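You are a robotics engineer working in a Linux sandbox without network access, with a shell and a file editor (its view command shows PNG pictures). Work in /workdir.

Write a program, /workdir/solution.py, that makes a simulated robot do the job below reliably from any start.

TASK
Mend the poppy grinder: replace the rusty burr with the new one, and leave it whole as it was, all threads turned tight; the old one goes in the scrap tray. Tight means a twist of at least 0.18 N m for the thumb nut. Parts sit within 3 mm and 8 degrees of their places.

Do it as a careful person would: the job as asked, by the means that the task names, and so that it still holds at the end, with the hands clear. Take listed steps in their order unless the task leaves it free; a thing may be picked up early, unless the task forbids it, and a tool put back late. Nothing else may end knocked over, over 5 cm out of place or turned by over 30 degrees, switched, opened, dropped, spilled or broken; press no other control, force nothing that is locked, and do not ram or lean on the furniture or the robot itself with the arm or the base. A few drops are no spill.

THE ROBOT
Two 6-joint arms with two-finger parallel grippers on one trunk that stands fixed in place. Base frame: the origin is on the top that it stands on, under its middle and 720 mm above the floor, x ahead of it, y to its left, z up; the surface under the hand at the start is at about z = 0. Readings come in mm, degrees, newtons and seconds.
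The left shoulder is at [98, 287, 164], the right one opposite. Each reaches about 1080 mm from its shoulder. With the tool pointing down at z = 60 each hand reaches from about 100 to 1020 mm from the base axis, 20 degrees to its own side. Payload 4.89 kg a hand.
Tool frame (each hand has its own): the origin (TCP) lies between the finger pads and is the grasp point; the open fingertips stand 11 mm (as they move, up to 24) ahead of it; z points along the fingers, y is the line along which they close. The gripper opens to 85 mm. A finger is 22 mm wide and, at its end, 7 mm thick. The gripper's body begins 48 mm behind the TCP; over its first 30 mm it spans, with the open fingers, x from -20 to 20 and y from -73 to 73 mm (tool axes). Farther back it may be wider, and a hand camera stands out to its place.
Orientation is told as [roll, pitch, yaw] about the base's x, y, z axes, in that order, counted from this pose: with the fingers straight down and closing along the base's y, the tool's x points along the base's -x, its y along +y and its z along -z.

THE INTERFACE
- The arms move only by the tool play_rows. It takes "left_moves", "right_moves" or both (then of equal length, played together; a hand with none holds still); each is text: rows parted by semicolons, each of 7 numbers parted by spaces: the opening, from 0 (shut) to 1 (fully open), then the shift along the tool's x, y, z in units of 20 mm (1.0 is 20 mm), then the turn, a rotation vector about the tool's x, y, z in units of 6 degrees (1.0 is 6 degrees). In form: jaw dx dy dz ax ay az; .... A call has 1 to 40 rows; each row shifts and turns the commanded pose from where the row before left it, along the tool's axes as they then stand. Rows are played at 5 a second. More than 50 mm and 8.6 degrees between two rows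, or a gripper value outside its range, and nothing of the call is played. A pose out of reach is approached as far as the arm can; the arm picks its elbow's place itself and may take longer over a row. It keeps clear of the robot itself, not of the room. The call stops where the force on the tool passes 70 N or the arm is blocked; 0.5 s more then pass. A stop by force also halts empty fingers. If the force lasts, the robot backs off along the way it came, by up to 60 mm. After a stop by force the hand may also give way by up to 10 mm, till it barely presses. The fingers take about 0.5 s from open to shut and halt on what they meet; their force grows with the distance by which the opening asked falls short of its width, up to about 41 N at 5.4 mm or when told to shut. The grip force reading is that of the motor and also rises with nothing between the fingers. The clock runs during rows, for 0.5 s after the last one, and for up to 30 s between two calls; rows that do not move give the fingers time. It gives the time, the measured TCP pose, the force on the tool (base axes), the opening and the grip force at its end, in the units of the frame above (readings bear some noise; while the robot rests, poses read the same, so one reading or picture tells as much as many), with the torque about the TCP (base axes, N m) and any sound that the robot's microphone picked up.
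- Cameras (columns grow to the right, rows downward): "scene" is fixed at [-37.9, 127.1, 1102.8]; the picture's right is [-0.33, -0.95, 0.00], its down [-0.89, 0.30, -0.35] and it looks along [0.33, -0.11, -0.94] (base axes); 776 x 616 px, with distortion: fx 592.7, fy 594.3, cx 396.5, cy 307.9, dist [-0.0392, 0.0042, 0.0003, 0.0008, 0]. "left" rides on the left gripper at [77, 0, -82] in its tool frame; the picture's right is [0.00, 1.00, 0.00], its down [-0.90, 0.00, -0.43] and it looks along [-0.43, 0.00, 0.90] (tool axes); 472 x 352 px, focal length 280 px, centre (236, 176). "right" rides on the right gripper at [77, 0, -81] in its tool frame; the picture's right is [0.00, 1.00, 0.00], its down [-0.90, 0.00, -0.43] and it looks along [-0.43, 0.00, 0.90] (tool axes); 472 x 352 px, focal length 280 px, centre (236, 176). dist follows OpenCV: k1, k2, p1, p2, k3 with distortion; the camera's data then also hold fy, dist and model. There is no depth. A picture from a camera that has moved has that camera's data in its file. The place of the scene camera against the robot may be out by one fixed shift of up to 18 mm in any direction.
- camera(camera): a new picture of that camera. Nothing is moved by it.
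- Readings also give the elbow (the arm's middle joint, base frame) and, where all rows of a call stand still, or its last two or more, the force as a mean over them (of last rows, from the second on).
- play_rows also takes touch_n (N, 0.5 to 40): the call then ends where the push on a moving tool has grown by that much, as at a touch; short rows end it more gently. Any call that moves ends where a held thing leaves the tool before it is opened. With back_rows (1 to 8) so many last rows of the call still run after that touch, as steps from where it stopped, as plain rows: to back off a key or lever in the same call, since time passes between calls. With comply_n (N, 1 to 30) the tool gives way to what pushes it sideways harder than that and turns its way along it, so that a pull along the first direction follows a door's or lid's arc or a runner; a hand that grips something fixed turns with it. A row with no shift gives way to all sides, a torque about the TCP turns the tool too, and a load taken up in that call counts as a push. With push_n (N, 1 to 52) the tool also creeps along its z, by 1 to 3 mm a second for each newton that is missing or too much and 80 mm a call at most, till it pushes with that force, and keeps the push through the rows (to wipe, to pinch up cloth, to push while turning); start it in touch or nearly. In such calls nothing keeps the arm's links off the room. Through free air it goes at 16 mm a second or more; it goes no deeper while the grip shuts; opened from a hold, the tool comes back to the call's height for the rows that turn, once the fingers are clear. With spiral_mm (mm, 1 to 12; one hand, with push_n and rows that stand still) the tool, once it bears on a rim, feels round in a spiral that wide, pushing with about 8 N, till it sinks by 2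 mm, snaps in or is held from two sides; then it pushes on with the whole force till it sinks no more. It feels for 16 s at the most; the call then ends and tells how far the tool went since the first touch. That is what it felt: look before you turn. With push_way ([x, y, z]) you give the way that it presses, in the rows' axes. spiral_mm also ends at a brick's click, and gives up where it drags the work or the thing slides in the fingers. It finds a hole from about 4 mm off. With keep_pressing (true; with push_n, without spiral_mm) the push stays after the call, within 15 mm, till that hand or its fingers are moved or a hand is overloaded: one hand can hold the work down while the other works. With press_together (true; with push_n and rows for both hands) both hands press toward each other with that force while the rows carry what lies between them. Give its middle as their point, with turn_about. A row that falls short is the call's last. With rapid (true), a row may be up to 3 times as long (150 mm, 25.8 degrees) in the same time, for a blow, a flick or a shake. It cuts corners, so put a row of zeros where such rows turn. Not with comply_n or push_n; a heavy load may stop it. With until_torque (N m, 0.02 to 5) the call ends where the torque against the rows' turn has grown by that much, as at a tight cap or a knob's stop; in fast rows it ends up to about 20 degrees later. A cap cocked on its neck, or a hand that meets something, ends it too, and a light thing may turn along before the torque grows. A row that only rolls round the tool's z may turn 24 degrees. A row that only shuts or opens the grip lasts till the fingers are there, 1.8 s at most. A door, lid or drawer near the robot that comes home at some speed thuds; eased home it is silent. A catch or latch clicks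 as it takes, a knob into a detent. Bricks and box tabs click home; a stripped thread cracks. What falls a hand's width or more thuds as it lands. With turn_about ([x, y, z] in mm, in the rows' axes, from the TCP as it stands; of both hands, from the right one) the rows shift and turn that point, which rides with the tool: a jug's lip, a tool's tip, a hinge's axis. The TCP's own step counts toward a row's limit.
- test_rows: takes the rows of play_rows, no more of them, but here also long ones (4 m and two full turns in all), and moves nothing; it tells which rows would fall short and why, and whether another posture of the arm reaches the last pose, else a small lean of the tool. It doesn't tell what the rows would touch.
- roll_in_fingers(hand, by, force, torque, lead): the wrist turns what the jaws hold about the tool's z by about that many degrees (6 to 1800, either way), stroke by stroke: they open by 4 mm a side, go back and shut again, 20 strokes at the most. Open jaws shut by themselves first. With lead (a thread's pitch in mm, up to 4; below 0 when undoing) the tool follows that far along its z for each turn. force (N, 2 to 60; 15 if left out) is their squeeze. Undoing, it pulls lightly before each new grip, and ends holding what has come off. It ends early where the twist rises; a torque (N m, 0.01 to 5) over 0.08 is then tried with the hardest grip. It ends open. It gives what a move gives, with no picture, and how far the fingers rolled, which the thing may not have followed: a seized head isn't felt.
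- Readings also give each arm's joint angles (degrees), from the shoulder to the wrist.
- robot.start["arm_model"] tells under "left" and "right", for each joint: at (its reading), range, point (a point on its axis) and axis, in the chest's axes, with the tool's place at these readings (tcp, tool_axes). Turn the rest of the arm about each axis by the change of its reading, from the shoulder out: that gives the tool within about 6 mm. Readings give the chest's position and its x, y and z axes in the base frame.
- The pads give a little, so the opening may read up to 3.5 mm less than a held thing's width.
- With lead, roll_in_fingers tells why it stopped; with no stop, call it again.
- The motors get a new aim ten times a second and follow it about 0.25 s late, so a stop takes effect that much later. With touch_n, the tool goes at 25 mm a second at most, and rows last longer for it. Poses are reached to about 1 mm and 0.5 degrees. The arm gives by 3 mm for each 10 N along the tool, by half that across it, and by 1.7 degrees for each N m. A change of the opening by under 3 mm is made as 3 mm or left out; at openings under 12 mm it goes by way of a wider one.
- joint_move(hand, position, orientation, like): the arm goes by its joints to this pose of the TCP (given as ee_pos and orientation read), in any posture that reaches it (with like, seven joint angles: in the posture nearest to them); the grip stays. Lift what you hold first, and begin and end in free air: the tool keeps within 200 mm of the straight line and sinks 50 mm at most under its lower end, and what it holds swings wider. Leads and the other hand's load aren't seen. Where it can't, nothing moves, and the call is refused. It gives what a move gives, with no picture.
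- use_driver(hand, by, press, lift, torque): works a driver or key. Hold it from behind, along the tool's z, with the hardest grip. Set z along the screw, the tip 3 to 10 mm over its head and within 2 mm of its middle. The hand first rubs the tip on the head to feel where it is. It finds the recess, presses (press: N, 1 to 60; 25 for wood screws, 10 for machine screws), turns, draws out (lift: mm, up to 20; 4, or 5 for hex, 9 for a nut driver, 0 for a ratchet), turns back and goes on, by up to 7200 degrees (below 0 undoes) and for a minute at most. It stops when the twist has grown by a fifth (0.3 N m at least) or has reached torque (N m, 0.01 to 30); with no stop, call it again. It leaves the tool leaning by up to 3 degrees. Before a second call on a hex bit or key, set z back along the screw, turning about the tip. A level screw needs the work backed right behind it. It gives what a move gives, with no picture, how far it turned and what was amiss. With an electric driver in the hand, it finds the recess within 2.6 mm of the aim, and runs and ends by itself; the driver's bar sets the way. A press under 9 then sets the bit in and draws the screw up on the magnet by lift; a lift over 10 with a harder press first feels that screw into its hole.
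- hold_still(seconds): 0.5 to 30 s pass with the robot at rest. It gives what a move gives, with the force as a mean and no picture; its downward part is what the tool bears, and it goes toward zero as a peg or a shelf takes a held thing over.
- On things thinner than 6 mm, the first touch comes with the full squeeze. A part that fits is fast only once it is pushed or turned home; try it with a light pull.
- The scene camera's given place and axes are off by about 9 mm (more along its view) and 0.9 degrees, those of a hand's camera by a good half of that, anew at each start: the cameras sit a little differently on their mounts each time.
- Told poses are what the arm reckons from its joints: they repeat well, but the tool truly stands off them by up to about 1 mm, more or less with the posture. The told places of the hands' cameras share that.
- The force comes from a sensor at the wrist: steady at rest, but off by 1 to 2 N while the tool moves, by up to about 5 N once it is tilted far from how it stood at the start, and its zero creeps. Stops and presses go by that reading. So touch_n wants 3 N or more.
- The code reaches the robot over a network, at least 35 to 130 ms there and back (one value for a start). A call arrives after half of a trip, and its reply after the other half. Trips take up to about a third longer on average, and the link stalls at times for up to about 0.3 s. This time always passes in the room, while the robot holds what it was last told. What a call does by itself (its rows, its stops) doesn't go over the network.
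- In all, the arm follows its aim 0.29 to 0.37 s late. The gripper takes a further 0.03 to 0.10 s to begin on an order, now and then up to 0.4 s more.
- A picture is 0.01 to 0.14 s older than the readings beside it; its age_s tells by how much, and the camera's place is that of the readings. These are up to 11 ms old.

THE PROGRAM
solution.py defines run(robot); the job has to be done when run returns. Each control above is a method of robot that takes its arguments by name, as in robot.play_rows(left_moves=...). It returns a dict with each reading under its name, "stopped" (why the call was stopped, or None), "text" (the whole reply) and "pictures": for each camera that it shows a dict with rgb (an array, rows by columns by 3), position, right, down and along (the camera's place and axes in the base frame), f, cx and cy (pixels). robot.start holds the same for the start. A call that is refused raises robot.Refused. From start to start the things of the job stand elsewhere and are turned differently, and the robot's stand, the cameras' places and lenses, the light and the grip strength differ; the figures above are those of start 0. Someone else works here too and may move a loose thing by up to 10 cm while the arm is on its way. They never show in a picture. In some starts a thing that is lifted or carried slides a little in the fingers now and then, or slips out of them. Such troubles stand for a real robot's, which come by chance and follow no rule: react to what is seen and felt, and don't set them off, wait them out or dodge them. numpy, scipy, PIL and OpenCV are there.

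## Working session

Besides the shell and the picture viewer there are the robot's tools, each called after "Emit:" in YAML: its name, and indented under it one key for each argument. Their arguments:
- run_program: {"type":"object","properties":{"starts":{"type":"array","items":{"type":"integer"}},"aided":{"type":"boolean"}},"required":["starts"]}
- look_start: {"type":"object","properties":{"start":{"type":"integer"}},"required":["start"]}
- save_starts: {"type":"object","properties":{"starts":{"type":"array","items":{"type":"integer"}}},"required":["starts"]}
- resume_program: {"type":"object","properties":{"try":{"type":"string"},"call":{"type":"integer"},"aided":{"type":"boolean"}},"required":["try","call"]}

Start 0 reads:
t: 0.0
left_ee_pos: [460.0, 394.2, 285.2]
left_orientation: [0.0, -0.1, 0.0]
left_wrist_force: [0.1, 0.0, 0.3]
left_wrist_torque: [0.0, 0.02, 0.0]
left_finger_gap: 85.3
left_finger_force: 0.2
left_joint angles: [-15.9, -15.3, 0.0, 112.2, 97.0, 90.0, -15.9]
left_elbow: [-46.0, 383.1, 574.0]
right_ee_pos: [470.9, -57.7, 374.3]
right_orientation: [0.0, 0.0, 0.0]
right_wrist_force: [-0.1, -0.2, 0.1]
right_wrist_torque: [0.02, -0.01, -0.01]
right_finger_gap: 85.3
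right_finger_force: 0.1
right_joint angles: [27.2, 5.4, 0.0, 80.3, 85.8, 90.0, 27.2]
right_elbow: [93.0, -394.9, 586.9]
chest position: [-0.0, -0.2, 163.9]
chest axes: [[1.0, -0.0001, 0.0], [0.0001, 1.0, 0.0], [0.0, 0.0, 1.0]]
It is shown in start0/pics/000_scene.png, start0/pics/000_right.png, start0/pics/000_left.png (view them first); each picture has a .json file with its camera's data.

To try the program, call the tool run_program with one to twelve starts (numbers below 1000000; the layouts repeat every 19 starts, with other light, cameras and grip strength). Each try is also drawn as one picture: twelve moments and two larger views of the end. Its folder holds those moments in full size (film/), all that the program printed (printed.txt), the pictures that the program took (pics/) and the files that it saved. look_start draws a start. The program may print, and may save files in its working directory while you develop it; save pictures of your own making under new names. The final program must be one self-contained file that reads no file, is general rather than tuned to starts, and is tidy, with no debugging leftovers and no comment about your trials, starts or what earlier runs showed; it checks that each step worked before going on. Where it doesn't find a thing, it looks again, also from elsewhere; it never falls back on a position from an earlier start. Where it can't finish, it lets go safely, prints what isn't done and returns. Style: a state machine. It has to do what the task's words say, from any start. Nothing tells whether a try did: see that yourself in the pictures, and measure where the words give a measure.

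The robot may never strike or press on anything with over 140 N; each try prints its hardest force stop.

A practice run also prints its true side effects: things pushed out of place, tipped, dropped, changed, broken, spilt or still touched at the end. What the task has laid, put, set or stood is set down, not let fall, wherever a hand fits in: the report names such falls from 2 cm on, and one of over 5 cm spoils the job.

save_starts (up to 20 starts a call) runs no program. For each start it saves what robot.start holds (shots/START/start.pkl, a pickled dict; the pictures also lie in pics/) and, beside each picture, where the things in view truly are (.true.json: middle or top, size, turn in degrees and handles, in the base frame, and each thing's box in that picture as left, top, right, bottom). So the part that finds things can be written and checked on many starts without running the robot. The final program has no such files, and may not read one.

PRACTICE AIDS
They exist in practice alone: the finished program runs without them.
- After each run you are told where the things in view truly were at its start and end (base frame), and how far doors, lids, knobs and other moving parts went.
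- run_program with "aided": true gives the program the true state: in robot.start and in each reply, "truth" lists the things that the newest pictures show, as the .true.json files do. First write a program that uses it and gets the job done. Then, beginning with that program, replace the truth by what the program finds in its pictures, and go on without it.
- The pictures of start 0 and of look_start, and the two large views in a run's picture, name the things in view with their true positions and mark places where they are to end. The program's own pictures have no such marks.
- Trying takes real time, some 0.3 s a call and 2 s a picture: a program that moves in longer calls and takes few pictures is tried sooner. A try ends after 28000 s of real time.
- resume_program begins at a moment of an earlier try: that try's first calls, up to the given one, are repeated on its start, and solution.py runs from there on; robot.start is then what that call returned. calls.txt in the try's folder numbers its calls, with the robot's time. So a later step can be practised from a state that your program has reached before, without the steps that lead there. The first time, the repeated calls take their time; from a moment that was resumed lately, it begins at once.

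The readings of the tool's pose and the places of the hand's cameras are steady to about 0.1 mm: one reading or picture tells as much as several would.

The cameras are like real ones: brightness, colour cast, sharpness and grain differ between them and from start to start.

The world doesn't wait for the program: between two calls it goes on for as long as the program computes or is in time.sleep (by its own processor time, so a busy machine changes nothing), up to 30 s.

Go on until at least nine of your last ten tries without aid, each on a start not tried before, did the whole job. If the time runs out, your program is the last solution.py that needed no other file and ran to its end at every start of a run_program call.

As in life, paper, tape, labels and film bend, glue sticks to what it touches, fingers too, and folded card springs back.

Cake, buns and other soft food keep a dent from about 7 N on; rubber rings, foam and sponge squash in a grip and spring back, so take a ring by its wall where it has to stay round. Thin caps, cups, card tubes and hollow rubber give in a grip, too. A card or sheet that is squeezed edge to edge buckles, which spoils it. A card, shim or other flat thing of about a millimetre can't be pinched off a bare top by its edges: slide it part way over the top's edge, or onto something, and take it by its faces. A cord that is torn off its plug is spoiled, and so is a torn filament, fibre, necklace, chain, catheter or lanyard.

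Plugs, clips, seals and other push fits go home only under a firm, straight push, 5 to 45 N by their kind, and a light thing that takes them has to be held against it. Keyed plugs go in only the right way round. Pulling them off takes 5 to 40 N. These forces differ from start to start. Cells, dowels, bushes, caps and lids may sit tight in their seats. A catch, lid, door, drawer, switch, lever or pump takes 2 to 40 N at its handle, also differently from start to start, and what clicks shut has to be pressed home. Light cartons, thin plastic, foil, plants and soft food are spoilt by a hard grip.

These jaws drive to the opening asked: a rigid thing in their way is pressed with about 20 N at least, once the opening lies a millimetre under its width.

```bash
cd /workdir; ls -laR . | head -50; cat start0/pics/*.json; nproc; free -g; python3 -c "import cv2, numpy, scipy, sys; print(cv2.__version__, numpy.__version__, scipy.__version__, sys.version)"
```

```text
.:
total 16
drwxr-xr-x  4 agent agent 4096 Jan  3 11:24 .
drwxr-xr-x 22 root  root  4096 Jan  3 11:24 ..
drwxr-xr-x  2 agent agent 4096 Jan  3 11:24 pics
drwxr-xr-x  3 agent agent 4096 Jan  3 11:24 start0

./pics:
total 8
drwxr-xr-x 2 agent agent 4096 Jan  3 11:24 .
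drwxr-xr-x 4 agent agent 4096 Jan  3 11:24 ..

./start0:
total 12
drwxr-xr-x 3 agent agent 4096 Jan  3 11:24 .
drwxr-xr-x 4 agent agent 4096 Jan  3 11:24 ..
drwxr-xr-x 2 agent agent 4096 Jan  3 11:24 pics

./start0/pics:
total 1116
drwxr-xr-x 2 agent agent   4096 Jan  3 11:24 .
drwxr-xr-x 3 agent agent   4096 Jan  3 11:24 ..
-rw-r--r-- 1 agent agent    191 Jan  1  1970 000_left.json
-rw-r--r-- 1 agent agent 223540 Jan  1  1970 000_left.png
-rw-r--r-- 1 agent agent    194 Jan  1  1970 000_right.json
-rw-r--r-- 1 agent agent 232762 Jan  1  1970 000_right.png
-rw-r--r-- 1 agent agent    275 Jan  1  1970 000_scene.json
-rw-r--r-- 1 agent agent 661076 Jan  1  1970 000_scene.png
{"position": [383.1, 393.9, 367.2], "right": [0.0003, 1.0, -0.0013], "down": [0.9018, 0.0003, 0.432], "along": [0.432, -0.0015, -0.9018], "f": 280.2, "cx": 236.0, "cy": 176.0, "age_s": 0.029}{"position": [392.6, -56.7, 456.7], "right": [0.0011, 1.0, -0.0007], "down": [0.9027, -0.0008, 0.4302], "along": [0.4302, -0.0011, -0.9027], "f": 280.2, "cx": 236.0, "cy": 176.0, "age_s": 0.044}{"position": [-37.9, 127.1, 1102.8], "right": [-0.3251, -0.9457, 0.0], "down": [-0.8862, 0.3047, -0.3491], "along": [0.3301, -0.1135, -0.9371], "f": 592.7, "cx": 396.5, "cy": 307.9, "fy": 594.3, "dist": [-0.0392, 0.0042, 0.0003, 0.0008, 0], "model": "radial", "age_s": 0.052}2
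               total        used        free      shared  buff/cache   available
Mem:               3           0           3           0           0           3
Swap:              0           0           0
4.12.0 2.3.5 1.16.1 3.13.15 (main, Aug  5 2026, 12:25:43) [GCC 15.3.0]
```

View /workdir/start0/pics/000_scene.png

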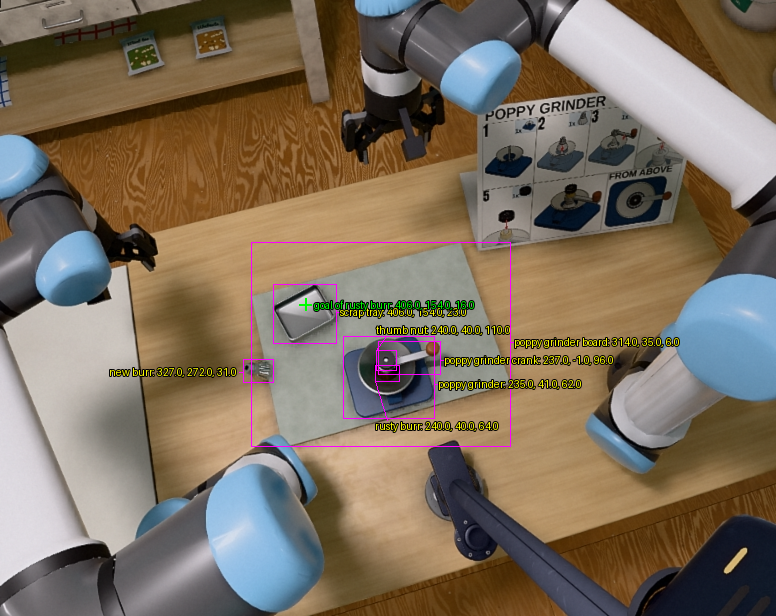

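View /workdir/start0/pics/000_right.png

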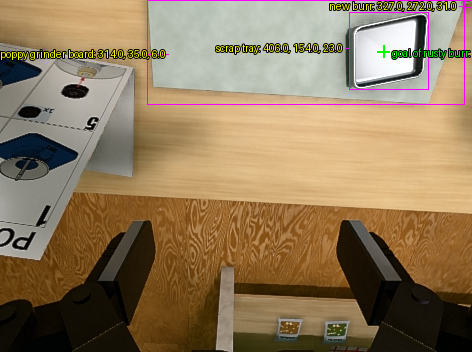

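View /workdir/start0/pics/000_left.png

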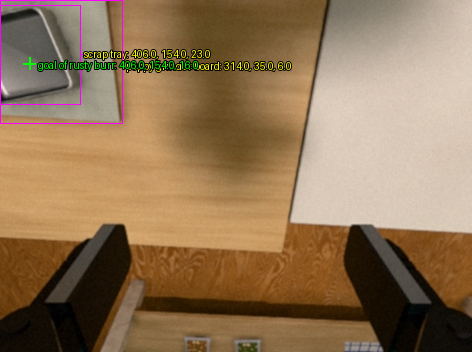

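Emit:
save_starts:
  starts: [0,1,2,3,4,5,6,7,8,9,10,11,12,13,14,15,16,17,18]

```text
shots/0: start.pkl, pics/000_scene.true.json, pics/000_right.true.json, pics/000_left.true.json
shots/1: start.pkl, pics/000_scene.true.json, pics/000_right.true.json, pics/000_left.true.json
shots/2: start.pkl, pics/000_scene.true.json, pics/000_right.true.json, pics/000_left.true.json
shots/3: start.pkl, pics/000_scene.true.json, pics/000_right.true.json, pics/000_left.true.json
shots/4: start.pkl, pics/000_scene.true.json, pics/000_right.true.json, pics/000_left.true.json
shots/5: start.pkl, pics/000_scene.true.json, pics/000_right.true.json, pics/000_left.true.json
shots/6: start.pkl, pics/000_scene.true.json, pics/000_right.true.json, pics/000_left.true.json
shots/7: start.pkl, pics/000_scene.true.json, pics/000_right.true.json, pics/000_left.true.json
shots/8: start.pkl, pics/000_scene.true.json, pics/000_right.true.json, pics/000_left.true.json
shots/9: start.pkl, pics/000_scene.true.json, pics/000_right.true.json, pics/000_left.true.json
shots/10: start.pkl, pics/000_scene.true.json, pics/000_right.true.json, pics/000_left.true.json
shots/11: start.pkl, pics/000_scene.true.json, pics/000_right.true.json, pics/000_left.true.json
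shots/12: start.pkl, pics/000_scene.true.json, pics/000_right.true.json, pics/000_left.true.json
shots/13: start.pkl, pics/000_scene.true.json, pics/000_right.true.json, pics/000_left.true.json
shots/14: start.pkl, pics/000_scene.true.json, pics/000_right.true.json, pics/000_left.true.json
shots/15: start.pkl, pics/000_scene.true.json, pics/000_right.true.json, pics/000_left.true.json
shots/16: start.pkl, pics/000_scene.true.json, pics/000_right.true.json, pics/000_left.true.json
shots/17: start.pkl, pics/000_scene.true.json, pics/000_right.true.json, pics/000_left.true.json
shots/18: start.pkl, pics/000_scene.true.json, pics/000_right.true.json, pics/000_left.true.json
```

```bash
cd /workdir; ls -R shots/0; cat shots/0/pics/000_scene.true.json; python3 -c "
import pickle
s=pickle.load(open('shots/0/start.pkl','rb'))
for k,v in s.items():
    if k=='pictures':
        for c,p in v.items(): print(c,{a:(b if a!='rgb' else b.shape) for a,b in p.items()})
    else: print(k,':',v)
"
```

```text
shots/0:
pics
start.pkl

shots/0/pics:
000_left.json
000_left.png
000_left.true.json
000_right.json
000_right.png
000_right.true.json
000_scene.json
000_scene.png
000_scene.true.json
{"time_s": 0.0, "things": [{"name": "new burr", "centre": [327.0, 272.0, 31.0], "size": [43.0, 41.0, 49.0], "yaw": -41.0, "tilt": 25, "foot_top_z": [-4.0, 66.0], "box": [243, 359, 273, 382]}, {"name": "poppy grinder crank", "centre": [237.0, -1.0, 96.0], "size": [110.0, 31.0, 38.0], "yaw": -94.0, "tilt": 0, "foot_top_z": [77.0, 115.0], "box": [378, 341, 440, 374]}, {"name": "thumb nut", "centre": [240.0, 40.0, 110.0], "size": [32.0, 32.0, 16.0], "yaw": -94.0, "tilt": 0, "foot_top_z": [102.0, 118.0], "box": [376, 350, 396, 370]}, {"name": "rusty burr", "centre": [240.0, 40.0, 64.0], "size": [43.0, 41.0,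 49.0], "yaw": -94.0, "tilt": 0, "foot_top_z": [39.0, 88.0], "box": [375, 365, 399, 381]}, {"name": "scrap tray", "top": [406.0, 154.0, 16.0], "size": [90.0, 74.0], "yaw": 101.0}, {"name": "scrap tray", "centre": [406.0, 154.0, 23.0], "size": [100.0, 85.0, 22.0], "yaw": 101.0, "tilt": 0, "foot_top_z": [12.0, 34.0], "box": [273, 284, 336, 343]}, {"name": "poppy grinder board", "centre": [314.0, 35.0, 6.0], "size": [440.0, 310.0, 12.0], "yaw": -94.0, "tilt": 0, "foot_top_z": [0.0, 12.0], "box": [251, 242, 510, 446]}, {"name": "poppy grinder", "centre": [235.0, 41.0, 62.0], "size": [150.0, 130.0, 100.0], "yaw": -94.0, "tilt": 0, "foot_top_z": [12.0, 112.0], "box": [343, 336, 434, 418]}]}stopped : None
text : t: 0.0
left_ee_pos: [460.0, 394.2, 285.2]
left_orientation: [0.0, -0.1, 0.0]
left_wrist_force: [0.1, 0.0, 0.3]
left_wrist_torque: [0.0, 0.02, 0.0]
left_finger_gap: 85.3
left_finger_force: 0.2
left_joint angles: [-15.9, -15.3, 0.0, 112.2, 97.0, 90.0, -15.9]
left_elbow: [-46.0, 383.1, 574.0]
right_ee_pos: [470.9, -57.7, 374.3]
right_orientation: [0.0, 0.0, 0.0]
right_wrist_force: [-0.1, -0.2, 0.1]
right_wrist_torque: [0.02, -0.01, -0.01]
right_finger_gap: 85.3
right_finger_force: 0.1
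right_joint angles: [27.2, 5.4, 0.0, 80.3, 85.8, 90.0, 27.2]
right_elbow: [93.0, -394.9, 586.9]
chest position: [-0.0, -0.2, 163.9]
chest axes: [[1.0, -0.0001, 0.0], [0.0001, 1.0, 0.0], [0.0, 0.0, 1.0]]
t : 0.0
left_ee_pos : [460.0, 394.2, 285.2]
left_orientation : [0.0, -0.1, 0.0]
left_wrist_force : [0.1, 0.0, 0.3]
left_wrist_torque : [0.0, 0.02, 0.0]
left_finger_gap : 85.3
left_finger_force : 0.2
left_joint angles : [-15.9, -15.3, 0.0, 112.2, 97.0, 90.0, -15.9]
left_elbow : [-46.0, 383.1, 574.0]
right_ee_pos : [470.9, -57.7, 374.3]
right_orientation : [0.0, 0.0, 0.0]
right_wrist_force : [-0.1, -0.2, 0.1]
right_wrist_torque : [0.02, -0.01, -0.01]
right_finger_gap : 85.3
right_finger_force : 0.1
right_joint angles : [27.2, 5.4, 0.0, 80.3, 85.8, 90.0, 27.2]
right_elbow : [93.0, -394.9, 586.9]
chest position : [-0.0, -0.2, 163.9]
chest axes : [[1.0, -0.0001, 0.0], [0.0001, 1.0, 0.0], [0.0, 0.0, 1.0]]
scene {'position': array([ -37.9,  127.1, 1102.8]), 'right': array([-0.3251, -0.9457,  0.    ]), 'down': array([-0.8862,  0.3047, -0.3491]), 'along': array([ 0.3301, -0.1135, -0.9371]), 'f': 592.7, 'cx': 396.5, 'cy': 307.9, 'fy': 594.3, 'dist': array([-0.0392,  0.0042,  0.0003,  0.0008,  0.    ]), 'model': 'radial', 'age_s': 0.052, 'rgb': (616, 776, 3)}
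right {'position': array([392.6, -56.7, 456.7]), 'right': array([ 1.1e-03,  1.0e+00, -7.0e-04]), 'down': array([ 9.027e-01, -8.000e-04,  4.302e-01]), 'along': array([ 0.4302, -0.0011, -0.9027]), 'f': 280.2, 'cx': 236.0, 'cy': 176.0, 'age_s': 0.044, 'rgb': (352, 472, 3)}
left {'position': array([383.1, 393.9, 367.2]), 'right': array([ 3.0e-04,  1.0e+00, -1.3e-03]), 'down': array([9.018e-01, 3.000e-04, 4.320e-01]), 'along': array([ 0.432 , -0.0015, -0.9018]), 'f': 280.2, 'cx': 236.0, 'cy': 176.0, 'age_s': 0.029, 'rgb': (352, 472, 3)}
arm_model : {'left': {'at': [-15.87, -15.28, 0.01, 112.15, 96.98, 89.96, -15.86], 'range': [[-170.0, 170.0], [-95.0, 112.0], [0.0, 0.0], [2.0, 164.0], [-66.0, 273.0], [-170.0, 170.0], [-175.0, 175.0]], 'point': [[60.0, 420.0, 0.0], [97.7, 287.3, 0.0], [97.7, 287.3, 0.0], [-45.8, 382.6, 410.0], [328.5, 489.1, 363.1], [363.2, 366.9, 363.1], [459.6, 394.3, 263.3]], 'axis': [[0.0, 0.0, -1.0], [-0.2735, 0.9619, 0.0], [0.0, 0.0, 0.0], [-0.2735, 0.9619, 0.0], [0.2735, -0.9619, 0.0], [0.9619, 0.2735, 0.0019], [-0.002, 0.0001, 1.0]], 'slides': [False, False, False, False, False, False, False], 'tcp': [459.9, 394.2, 121.3], 'tool_axes': [[-1.0, -0.0003, -0.002], [-0.0003, 1.0, -0.0001], [0.002, -0.0001, -1.0]]}, 'right': {'at': [27.22, 5.44, 0.0, 80.3, 85.75, 89.97, 27.23], 'range': [[-170.0, 170.0], [-95.0, 112.0], [0.0, 0.0], [2.0, 164.0], [-66.0, 273.0], [-170.0, 170.0], [-175.0, 175.0]], 'point': [[60.0, -420.0, 0.0], [-3.1, -297.3, 0.0], [-3.1, -297.3, 0.0], [92.6, -395.3, 423.1], [440.2, -216.5, 452.2], [382.1, -103.6, 452.2], [471.1, -57.8, 352.2]], 'axis': [[0.0, 0.0, 1.0], [-0.4575, 0.8892, 0.0], [0.0, 0.0, 0.0], [-0.4575, 0.8892, 0.0], [0.4575, -0.8892, 0.0], [-0.8892, -0.4575, -0.0002], [-0.0001, 0.0005, -1.0]], 'slides': [False, False, False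, False, False, False, False], 'tcp': [471.0, -57.7, 210.2], 'tool_axes': [[-1.0, 0.0, 0.0001], [0.0, 1.0, 0.0005], [-0.0001, 0.0005, -1.0]]}}
```

```bash
cd /workdir; mkdir -p tmp; python3 -c "
import cv2, numpy as np
ims=[cv2.imread(f'shots/{i}/pics/000_scene.png') for i in range(19)]
print([i.shape for i in ims])
for k in range(5):
    c=np.zeros((1300,1700,3),np.uint8)
    for j,im in enumerate(ims[k*4:k*4+4]):
        h,w=im.shape[:2]
        s=min(850/w,650/h)
        im=cv2.resize(im,None,fx=s,fy=s); h,w=im.shape[:2]
        c[(j//2)*650:(j//2)*650+h,(j%2)*850:(j%2)*850+w]=im
        cv2.putText(c,str(k*4+j),((j%2)*850+10,(j//2)*650+30),0,1,(0,0,255),2)
    cv2.imwrite(f'tmp/m{k}.png',c)
"
```

```text
[(616, 776, 3), (616, 776, 3), (616, 776, 3), (616, 776, 3), (616, 776, 3), (616, 776, 3), (616, 776, 3), (616, 776, 3), (616, 776, 3), (616, 776, 3), (616, 776, 3), (616, 776, 3), (616, 776, 3), (616, 776, 3), (616, 776, 3), (616, 776, 3), (616, 776, 3), (616, 776, 3), (616, 776, 3)]
```

View /workdir/tmp/m0.png

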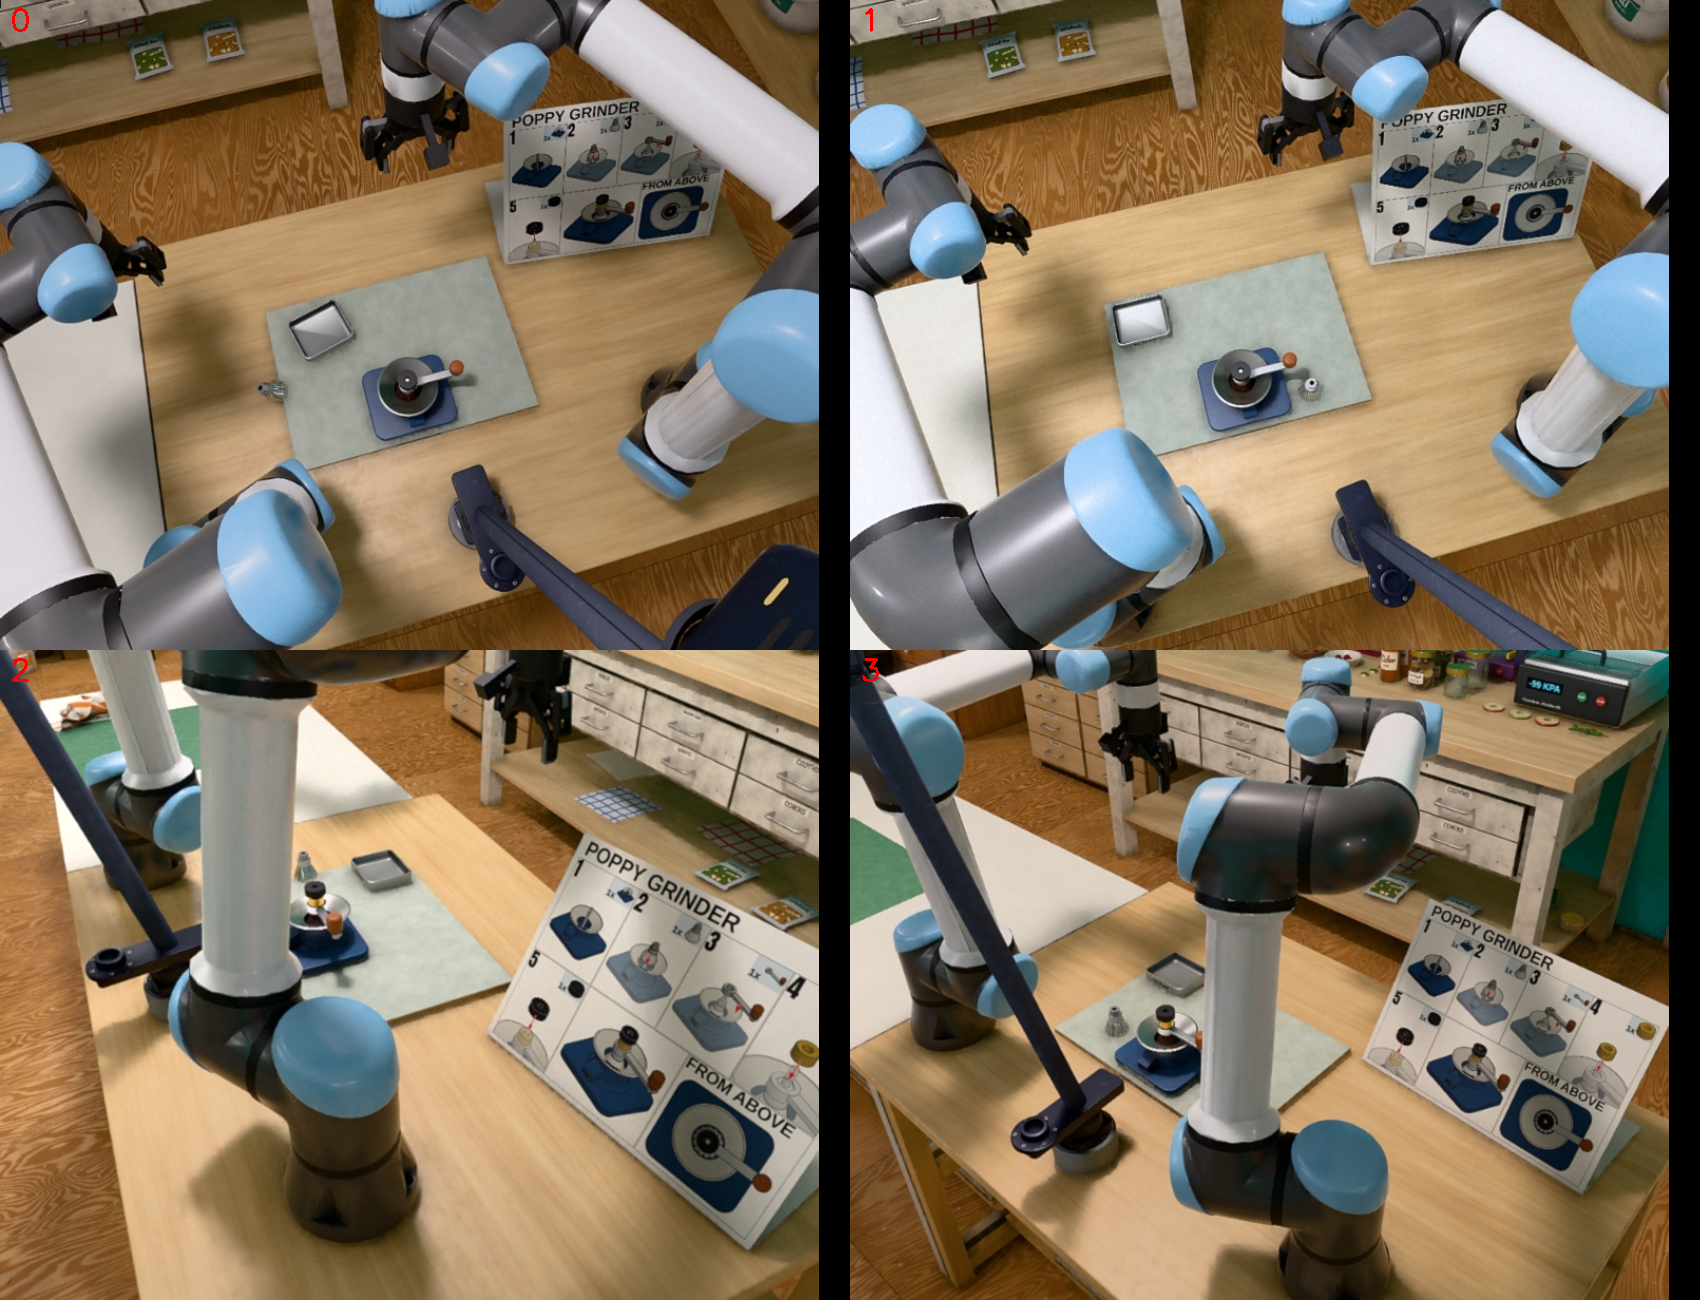

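View /workdir/tmp/m1.png

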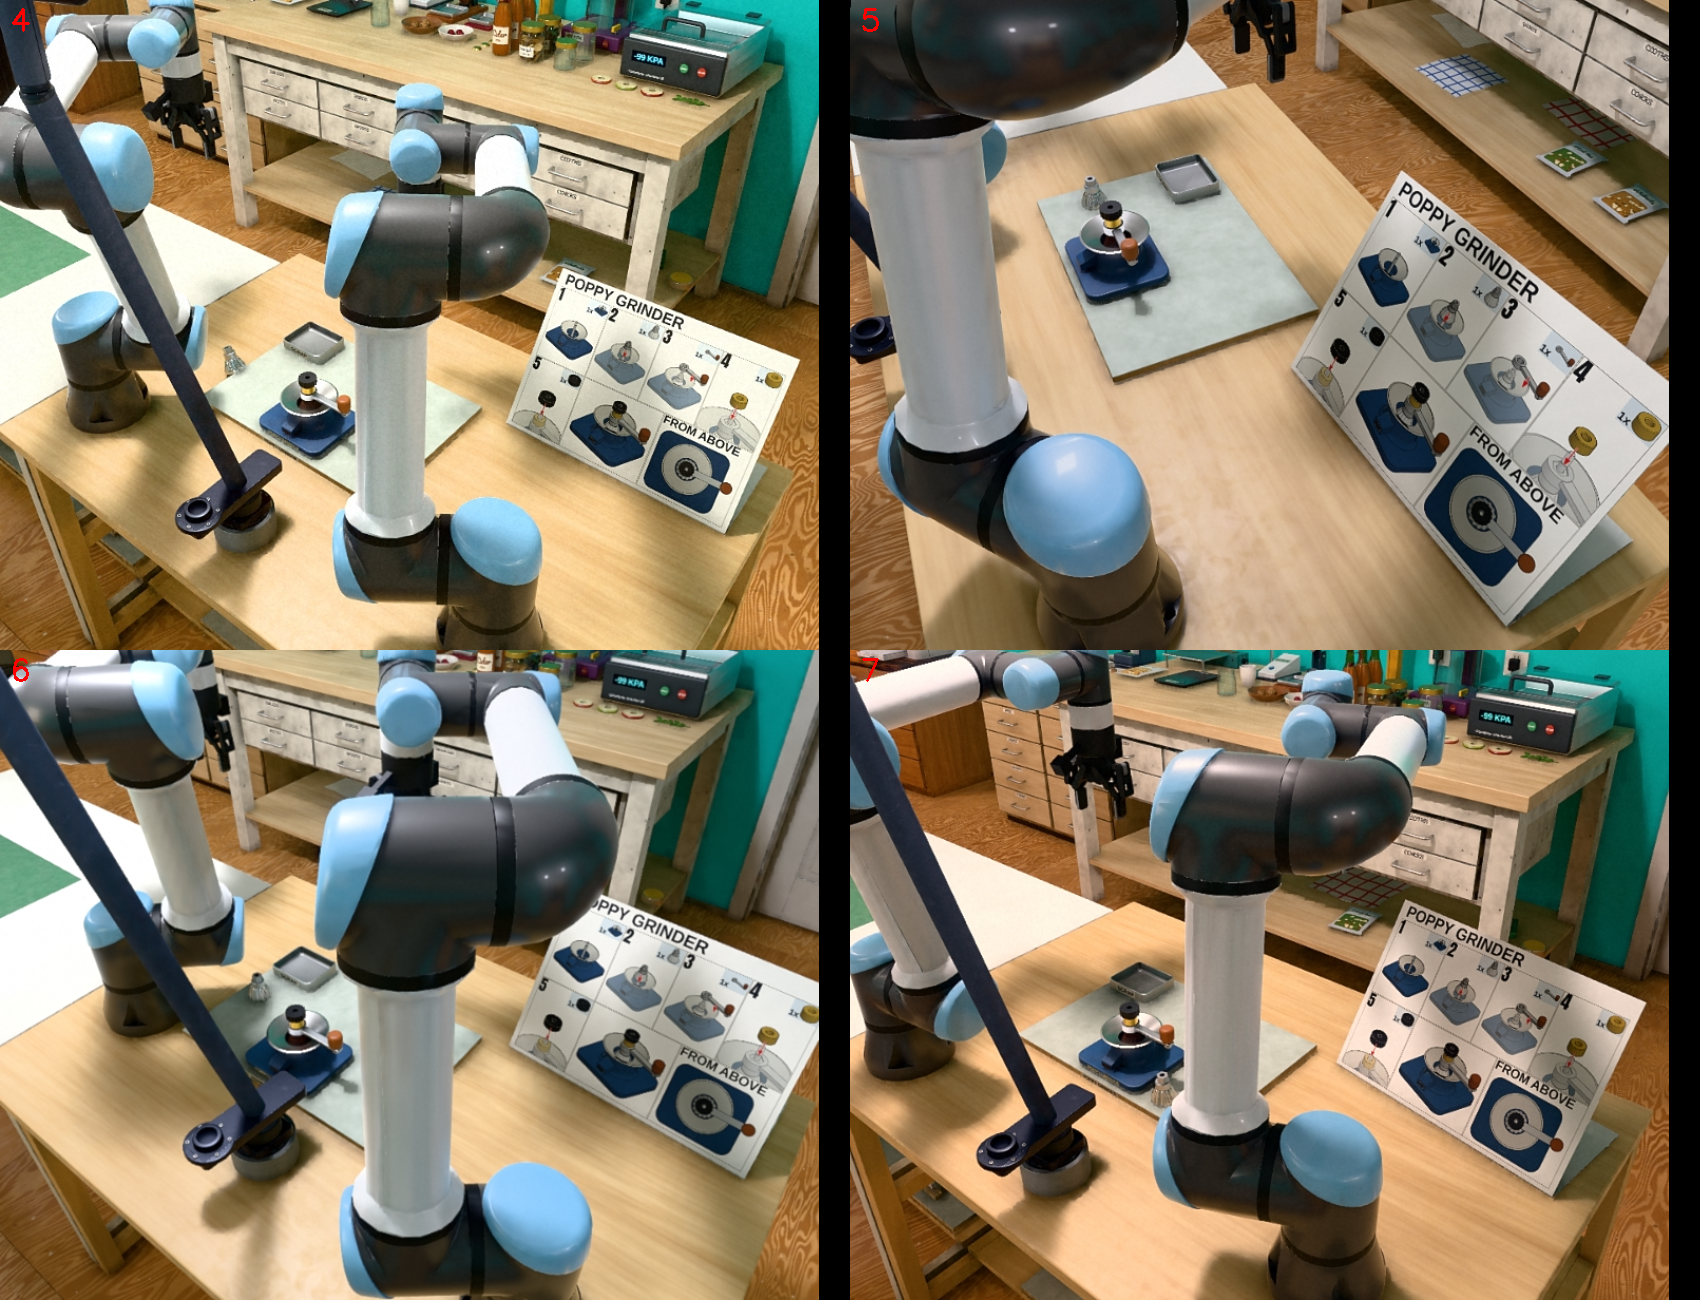

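```bash
cd /workdir; python3 -c "
import json,pickle
for i in range(19):
    t=json.load(open(f'shots/{i}/pics/000_scene.true.json'))
    s=pickle.load(open(f'shots/{i}/start.pkl','rb'))
    print('==',i, s['left_ee_pos'], s['right_ee_pos'], s['chest position'], s['pictures']['scene']['position'])
    for th in t['things']:
        if 'centre' in th: print('   ',th['name'][-12:].ljust(12),*[int(v) for v in th['centre']],'|',*[int(v) for v in th['size']],'| yaw',int(th['yaw']),'tilt',th['tilt'],th['foot_top_z'])
"
```

```text
== 0 [460.0, 394.2, 285.2] [470.9, -57.7, 374.3] [-0.0, -0.2, 163.9] [ -37.9  127.1 1102.8]
    new burr     327 272 31 | 43 41 49 | yaw -41 tilt 25 [-4.0, 66.0]
    rinder crank 237 -1 96 | 110 31 38 | yaw -94 tilt 0 [77.0, 115.0]
    thumb nut    240 40 110 | 32 32 16 | yaw -94 tilt 0 [102.0, 118.0]
    rusty burr   240 40 64 | 43 41 49 | yaw -94 tilt 0 [39.0, 88.0]
    scrap tray   406 154 23 | 100 85 22 | yaw 101 tilt 0 [12.0, 34.0]
    rinder board 314 35 6 | 440 310 12 | yaw -94 tilt 0 [0.0, 12.0]
    oppy grinder 235 41 62 | 150 130 100 | yaw -94 tilt 0 [12.0, 112.0]
== 1 [558.7, 392.9, 281.6] [550.9, -109.0, 303.3] [-0.0, 0.1, 164.0] [  -7.1  161.3 1096.2]
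    new burr     259 -15 37 | 43 41 49 | yaw -25 tilt 0 [12.0, 61.0]
    rinder crank 303 54 96 | 110 31 38 | yaw -97 tilt 0 [77.0, 115.0]
    thumb nut    308 96 110 | 32 32 16 | yaw -97 tilt 0 [102.0, 118.0]
    rusty burr   308 96 64 | 43 41 49 | yaw -97 tilt 0 [39.0, 88.0]
    scrap tray   495 230 23 | 100 85 22 | yaw -97 tilt 0 [12.0, 34.0]
    rinder board 382 87 6 | 440 310 12 | yaw -97 tilt 0 [0.0, 12.0]
    nder leaflet 500 -451 133 | 420 193 265 | yaw -103 tilt 0 [0.0, 265.0]
    oppy grinder 303 96 62 | 150 130 100 | yaw -97 tilt 0 [12.0, 112.0]
== 2 [534.1, 436.1, 317.0] [554.7, -83.8, 298.8] [0.0, 0.1, 164.0] [-128.4 -893.7  696.2]
    new burr     302 216 37 | 43 41 49 | yaw 63 tilt 0 [12.0, 61.0]
    rinder crank 227 -31 96 | 110 31 38 | yaw -97 tilt 0 [77.0, 115.0]
    hrust collar 232 10 95 | 24 24 13 | yaw -97 tilt 0 [89.0, 102.0]
    thumb nut    232 10 110 | 32 32 16 | yaw -97 tilt 0 [102.0, 118.0]
    rusty burr   232 10 64 | 43 41 49 | yaw -97 tilt 0 [39.0, 88.0]
    scrap tray   420 144 23 | 100 85 22 | yaw -97 tilt 0 [12.0, 34.0]
    rinder board 307 1 6 | 440 310 12 | yaw -97 tilt 0 [0.0, 12.0]
    oppy grinder 228 11 62 | 150 130 100 | yaw -97 tilt 0 [12.0, 112.0]
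== 3 [507.9, 324.1, 348.0] [559.7, -39.7, 319.9] [0.2, 0.1, 164.1] [-546.7 -761.5  993.7]
    new burr     224 159 37 | 43 41 49 | yaw 63 tilt 0 [12.0, 61.0]
    rinder crank 223 -10 96 | 110 31 38 | yaw -93 tilt 0 [77.0, 115.0]
    hrust collar 225 32 95 | 24 24 13 | yaw -93 tilt 0 [89.0, 102.0]
    thumb nut    225 32 110 | 32 32 16 | yaw -93 tilt 0 [102.0, 118.0]
    rusty burr   225 32 64 | 43 41 49 | yaw -93 tilt 0 [39.0, 88.0]
    scrap tray   404 177 23 | 100 85 22 | yaw -93 tilt 0 [12.0, 34.0]
    rinder board 300 28 6 | 440 310 12 | yaw -93 tilt 0 [0.0, 12.0]
== 4 [415.2, 498.5, 377.4] [474.7, -0.5, 284.4] [-0.1, 0.0, 163.9] [-586.1 -736.4 1047.6]
    new burr     276 310 31 | 43 41 49 | yaw -130 tilt 22 [-3.0, 64.0]
    rinder crank 240 30 96 | 110 31 38 | yaw -92 tilt 0 [77.0, 115.0]
    hrust collar 242 72 95 | 24 24 13 | yaw -92 tilt 0 [89.0, 102.0]
    thumb nut    242 72 110 | 32 32 16 | yaw -92 tilt 0 [102.0, 118.0]
    rusty burr   242 72 64 | 43 41 49 | yaw -92 tilt 0 [39.0, 88.0]
    rinder board 317 69 6 | 440 310 12 | yaw -92 tilt 0 [0.0, 12.0]
    scrap tray   418 220 23 | 100 85 22 | yaw -92 tilt 0 [12.0, 34.0]
    oppy grinder 237 72 62 | 150 130 100 | yaw -92 tilt 0 [12.0, 112.0]
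== 5 [469.2, 418.0, 363.5] [474.8, 10.1, 327.3] [0.0, -0.2, 164.1] [  45.5 -828.5  790.5]
    new burr     290 255 37 | 43 41 49 | yaw -40 tilt 0 [12.0, 61.0]
    rinder crank 267 45 96 | 110 31 38 | yaw -94 tilt 0 [77.0, 115.0]
    hrust collar 270 87 95 | 24 24 13 | yaw -94 tilt 0 [89.0, 102.0]
    thumb nut    270 87 110 | 32 32 16 | yaw -94 tilt 0 [102.0, 118.0]
    rusty burr   270 87 64 | 43 41 49 | yaw -94 tilt 0 [39.0, 88.0]
    rinder board 345 82 6 | 440 310 12 | yaw -94 tilt 0 [0.0, 12.0]
    oppy grinder 265 87 62 | 150 130 100 | yaw -94 tilt 0 [12.0, 112.0]
    scrap tray   450 230 23 | 100 85 22 | yaw -94 tilt 0 [12.0, 34.0]
== 6 [417.6, 622.4, 320.5] [384.4, 54.5, 346.8] [0.1, 0.1, 163.9] [-334.  -595.   862.5]
    new burr     219 282 37 | 43 41 49 | yaw -51 tilt 0 [12.0, 61.0]
    rinder crank 166 60 96 | 110 31 38 | yaw -85 tilt 0 [77.0, 115.0]
    hrust collar 163 101 95 | 24 24 13 | yaw -85 tilt 0 [89.0, 102.0]
    thumb nut    163 101 110 | 32 32 16 | yaw -85 tilt 0 [102.0, 118.0]
    rusty burr   163 101 64 | 43 41 49 | yaw -85 tilt 0 [39.0, 88.0]
    rinder board 238 107 6 | 440 310 12 | yaw -85 tilt 0 [0.0, 12.0]
    oppy grinder 158 101 62 | 150 130 100 | yaw -85 tilt 0 [12.0, 112.0]
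    scrap tray   320 269 23 | 100 85 22 | yaw -85 tilt 0 [12.0, 34.0]
== 7 [470.3, 306.6, 348.0] [549.4, -112.2, 320.8] [0.0, 0.0, 164.0] [-593.1 -750.4  895.8]
    new burr     205 -35 37 | 43 41 49 | yaw -101 tilt 0 [12.0, 61.0]
    rinder crank 255 33 96 | 110 31 38 | yaw -95 tilt 0 [77.0, 115.0]
    hrust collar 258 75 95 | 24 24 13 | yaw -95 tilt 0 [89.0, 102.0]
    thumb nut    258 74 110 | 32 32 16 | yaw -95 tilt 0 [102.0, 118.0]
    rusty burr   258 74 64 | 43 41 49 | yaw -95 tilt 0 [39.0, 88.0]
    scrap tray   441 214 23 | 100 85 22 | yaw -95 tilt 0 [12.0, 34.0]
    nder leaflet 492 -440 133 | 420 193 265 | yaw -104 tilt 0 [0.0, 265.0]
    rinder board 333 68 6 | 440 310 12 | yaw -95 tilt 0 [0.0, 12.0]
    oppy grinder 253 75 62 | 150 130 100 | yaw -95 tilt 0 [12.0, 112.0]
== 8 [454.2, 418.0, 356.0] [556.8, -69.0, 364.8] [-0.0, 0.0, 164.0] [ -46.1 -810.7  717.3]
    new burr     254 254 37 | 43 41 49 | yaw 43 tilt 0 [12.0, 61.0]
    rinder crank 248 9 96 | 110 31 38 | yaw -90 tilt 0 [77.0, 115.0]
    hrust collar 248 50 95 | 24 24 13 | yaw -90 tilt 0 [89.0, 102.0]
    thumb nut    248 50 110 | 32 32 16 | yaw -90 tilt 0 [102.0, 118.0]
    rusty burr   248 50 64 | 43 41 49 | yaw -90 tilt 0 [39.0, 88.0]
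    scrap tray   419 205 23 | 100 85 22 | yaw -90 tilt 0 [12.0, 34.0]
    rinder board 323 50 6 | 440 310 12 | yaw -90 tilt 0 [0.0, 12.0]
    nder leaflet 546 -414 133 | 420 193 265 | yaw -93 tilt 0 [0.0, 265.0]
== 9 [434.9, 450.2, 371.0] [474.8, -10.4, 282.6] [-0.2, 0.1, 164.0] [-238.6 -112.1 1472.1]
    new burr     301 231 37 | 43 41 49 | yaw -73 tilt 0 [12.0, 61.0]
    rinder crank 236 21 96 | 110 31 38 | yaw -84 tilt 0 [77.0, 115.0]
    thumb nut    231 62 110 | 32 32 16 | yaw -84 tilt 0 [102.0, 118.0]
    rusty burr   231 62 64 | 43 41 49 | yaw -84 tilt 0 [39.0, 88.0]
    rinder board 306 70 6 | 440 310 12 | yaw -84 tilt 0 [0.0, 12.0]
    oppy grinder 226 61 62 | 150 130 100 | yaw -84 tilt 0 [12.0, 112.0]
    scrap tray   383 235 23 | 100 85 22 | yaw -84 tilt 0 [12.0, 34.0]
    nder leaflet 580 -399 133 | 420 193 265 | yaw -83 tilt 0 [0.0, 265.0]
== 10 [505.9, 565.4, 310.3] [384.6, 55.8, 371.6] [-0.0, -0.0, 164.0] [-218.1 1220.9 1405.9]
    new burr     356 327 37 | 43 41 49 | yaw 142 tilt 0 [12.0, 61.0]
    rinder crank 293 114 96 | 110 31 38 | yaw -90 tilt 0 [77.0, 115.0]
    hrust collar 293 156 95 | 24 24 13 | yaw -90 tilt 0 [89.0, 102.0]
    thumb nut    293 156 110 | 32 32 16 | yaw -90 tilt 0 [102.0, 118.0]
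    rusty burr   293 156 64 | 43 41 49 | yaw -90 tilt 0 [39.0, 88.0]
    oppy grinder 288 156 62 | 150 130 100 | yaw -90 tilt 0 [12.0, 112.0]
    rinder board 368 156 6 | 440 310 12 | yaw -90 tilt 0 [0.0, 12.0]
    scrap tray   463 311 23 | 100 85 22 | yaw -90 tilt 0 [12.0, 34.0]
== 11 [415.7, 434.0, 374.6] [387.3, 24.9, 330.7] [0.1, 0.1, 163.9] [-103.6   13.  1077.6]
    new burr     231 289 37 | 43 41 49 | yaw 61 tilt 0 [12.0, 61.0]
    rinder crank 288 112 96 | 110 31 38 | yaw -87 tilt 0 [77.0, 115.0]
    hrust collar 285 154 95 | 24 24 13 | yaw -87 tilt 0 [89.0, 102.0]
    thumb nut    285 154 110 | 32 32 16 | yaw -87 tilt 0 [102.0, 118.0]
    rusty burr   285 154 64 | 43 41 49 | yaw -87 tilt 0 [39.0, 88.0]
    oppy grinder 280 153 62 | 150 130 100 | yaw -87 tilt 0 [12.0, 112.0]
    rinder board 360 158 6 | 440 310 12 | yaw -87 tilt 0 [0.0, 12.0]
    scrap tray   403 316 23 | 100 85 22 | yaw -113 tilt 0 [12.0, 34.0]
== 12 [493.9, 265.5, 344.4] [557.1, -67.7, 351.5] [-0.0, -0.1, 164.0] [-270.7  534.   553.2]
    new burr     292 236 31 | 43 41 49 | yaw 4 tilt 23 [-1.0, 62.0]
    rinder crank 207 -38 96 | 110 31 38 | yaw -94 tilt 0 [77.0, 115.0]
    hrust collar 210 3 95 | 24 24 13 | yaw -94 tilt 0 [89.0, 102.0]
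    thumb nut    210 3 110 | 32 32 16 | yaw -94 tilt 0 [102.0, 118.0]
    rusty burr   210 3 64 | 43 41 49 | yaw -94 tilt 0 [39.0, 88.0]
    scrap tray   391 145 23 | 100 85 22 | yaw -94 tilt 0 [12.0, 34.0]
    rinder board 284 -2 6 | 440 310 12 | yaw -94 tilt 0 [0.0, 12.0]
== 13 [413.4, 485.7, 380.6] [388.6, 4.6, 380.0] [0.1, 0.1, 163.9] [  17.6 -969.7  499.7]
    new burr     226 310 37 | 43 41 49 | yaw -10 tilt 0 [12.0, 61.0]
    rinder crank 212 54 96 | 110 31 38 | yaw -87 tilt 0 [77.0, 115.0]
    hrust collar 210 96 95 | 24 24 13 | yaw -87 tilt 0 [89.0, 102.0]
    thumb nut    210 96 110 | 32 32 16 | yaw -87 tilt 0 [102.0, 118.0]
    rusty burr   210 96 64 | 43 41 49 | yaw -87 tilt 0 [39.0, 88.0]
    rinder board 285 100 6 | 440 310 12 | yaw -87 tilt 0 [0.0, 12.0]
    oppy grinder 205 96 62 | 150 130 100 | yaw -87 tilt 0 [12.0, 112.0]
    scrap tray   372 259 23 | 100 85 22 | yaw -87 tilt 0 [12.0, 34.0]
== 14 [453.2, 446.7, 358.9] [470.6, 60.5, 287.5] [-0.0, -0.1, 164.0] [-577.8 1058.   496.2]
    new burr     132 184 37 | 43 41 49 | yaw -67 tilt 0 [12.0, 61.0]
    rinder crank 157 -6 96 | 110 31 38 | yaw -93 tilt 0 [77.0, 115.0]
    hrust collar 159 36 95 | 24 24 13 | yaw -93 tilt 0 [89.0, 102.0]
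    thumb nut    159 36 110 | 32 32 16 | yaw -93 tilt 0 [102.0, 118.0]
    rusty burr   159 36 64 | 43 41 49 | yaw -93 tilt 0 [39.0, 88.0]
    rinder board 234 32 6 | 440 310 12 | yaw -93 tilt 0 [0.0, 12.0]
    scrap tray   276 249 23 | 100 85 22 | yaw -14 tilt 0 [12.0, 34.0]
    oppy grinder 154 36 62 | 150 130 100 | yaw -93 tilt 0 [12.0, 112.0]
== 15 [577.4, 469.6, 359.4] [472.1, -50.7, 372.8] [-0.0, 0.1, 164.0] [ -29.2   71.3 1178.7]
    new burr     285 187 37 | 43 41 49 | yaw -168 tilt 0 [12.0, 61.0]
    rinder crank 265 34 96 | 110 31 38 | yaw -91 tilt 0 [77.0, 115.0]
    thumb nut    266 75 110 | 32 32 16 | yaw -91 tilt 0 [102.0, 118.0]
    rusty burr   266 75 64 | 43 41 49 | yaw -91 tilt 0 [39.0, 88.0]
    rinder board 341 75 6 | 440 310 12 | yaw -91 tilt 0 [0.0, 12.0]
    oppy grinder 261 75 62 | 150 130 100 | yaw -91 tilt 0 [12.0, 112.0]
    scrap tray   437 229 23 | 100 85 22 | yaw -91 tilt 0 [12.0, 34.0]
== 16 [577.9, 516.0, 348.2] [561.0, -7.0, 306.8] [-0.1, -0.0, 164.0] [  -16.3 -1004.8   462. ]
    new burr     217 196 37 | 43 41 49 | yaw -77 tilt 0 [12.0, 61.0]
    rinder crank 223 -6 96 | 110 31 38 | yaw -96 tilt 0 [77.0, 115.0]
    hrust collar 227 36 95 | 24 24 13 | yaw -96 tilt 0 [89.0, 102.0]
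    thumb nut    227 36 110 | 32 32 16 | yaw -96 tilt 0 [102.0, 118.0]
    rusty burr   227 36 64 | 43 41 49 | yaw -96 tilt 0 [39.0, 88.0]
    rinder board 302 27 6 | 440 310 12 | yaw -96 tilt 0 [0.0, 12.0]
    scrap tray   347 234 23 | 100 85 22 | yaw -149 tilt 0 [12.0, 34.0]
    oppy grinder 222 36 62 | 150 130 100 | yaw -96 tilt 0 [12.0, 112.0]
== 17 [585.5, 435.5, 328.0] [559.2, -47.2, 328.7] [-0.1, 0.1, 163.9] [ 64.7 908.1 484. ]
    new burr     208 -65 37 | 43 41 49 | yaw -105 tilt 0 [12.0, 61.0]
    rinder crank 260 20 96 | 110 31 38 | yaw -96 tilt 0 [77.0, 115.0]
    hrust collar 264 62 95 | 24 24 13 | yaw -96 tilt 0 [89.0, 102.0]
    thumb nut    264 61 110 | 32 32 16 | yaw -96 tilt 0 [102.0, 118.0]
    rusty burr   264 61 64 | 43 41 49 | yaw -96 tilt 0 [39.0, 88.0]
    scrap tray   404 265 23 | 100 85 22 | yaw 114 tilt 0 [12.0, 34.0]
    rinder board 339 53 6 | 440 310 12 | yaw -96 tilt 0 [0.0, 12.0]
    oppy grinder 259 62 62 | 150 130 100 | yaw -96 tilt 0 [12.0, 112.0]
== 18 [460.7, 450.1, 285.7] [473.8, -21.9, 350.7] [0.1, 0.1, 163.9] [  184.9 -1036.7   552.7]
    new burr     241 217 37 | 43 41 49 | yaw -170 tilt 0 [12.0, 61.0]
    rinder crank 200 -11 96 | 110 31 38 | yaw -85 tilt 0 [77.0, 115.0]
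    hrust collar 197 30 95 | 24 24 13 | yaw -85 tilt 0 [89.0, 102.0]
    thumb nut    197 30 110 | 32 32 16 | yaw -85 tilt 0 [102.0, 118.0]
    rusty burr   197 30 64 | 43 41 49 | yaw -85 tilt 0 [39.0, 88.0]
    rinder board 272 36 6 | 440 310 12 | yaw -85 tilt 0 [0.0, 12.0]
    scrap tray   327 160 23 | 100 85 22 | yaw -86 tilt 0 [12.0, 34.0]
    oppy grinder 192 30 62 | 150 130 100 | yaw -85 tilt 0 [12.0, 112.0]
```

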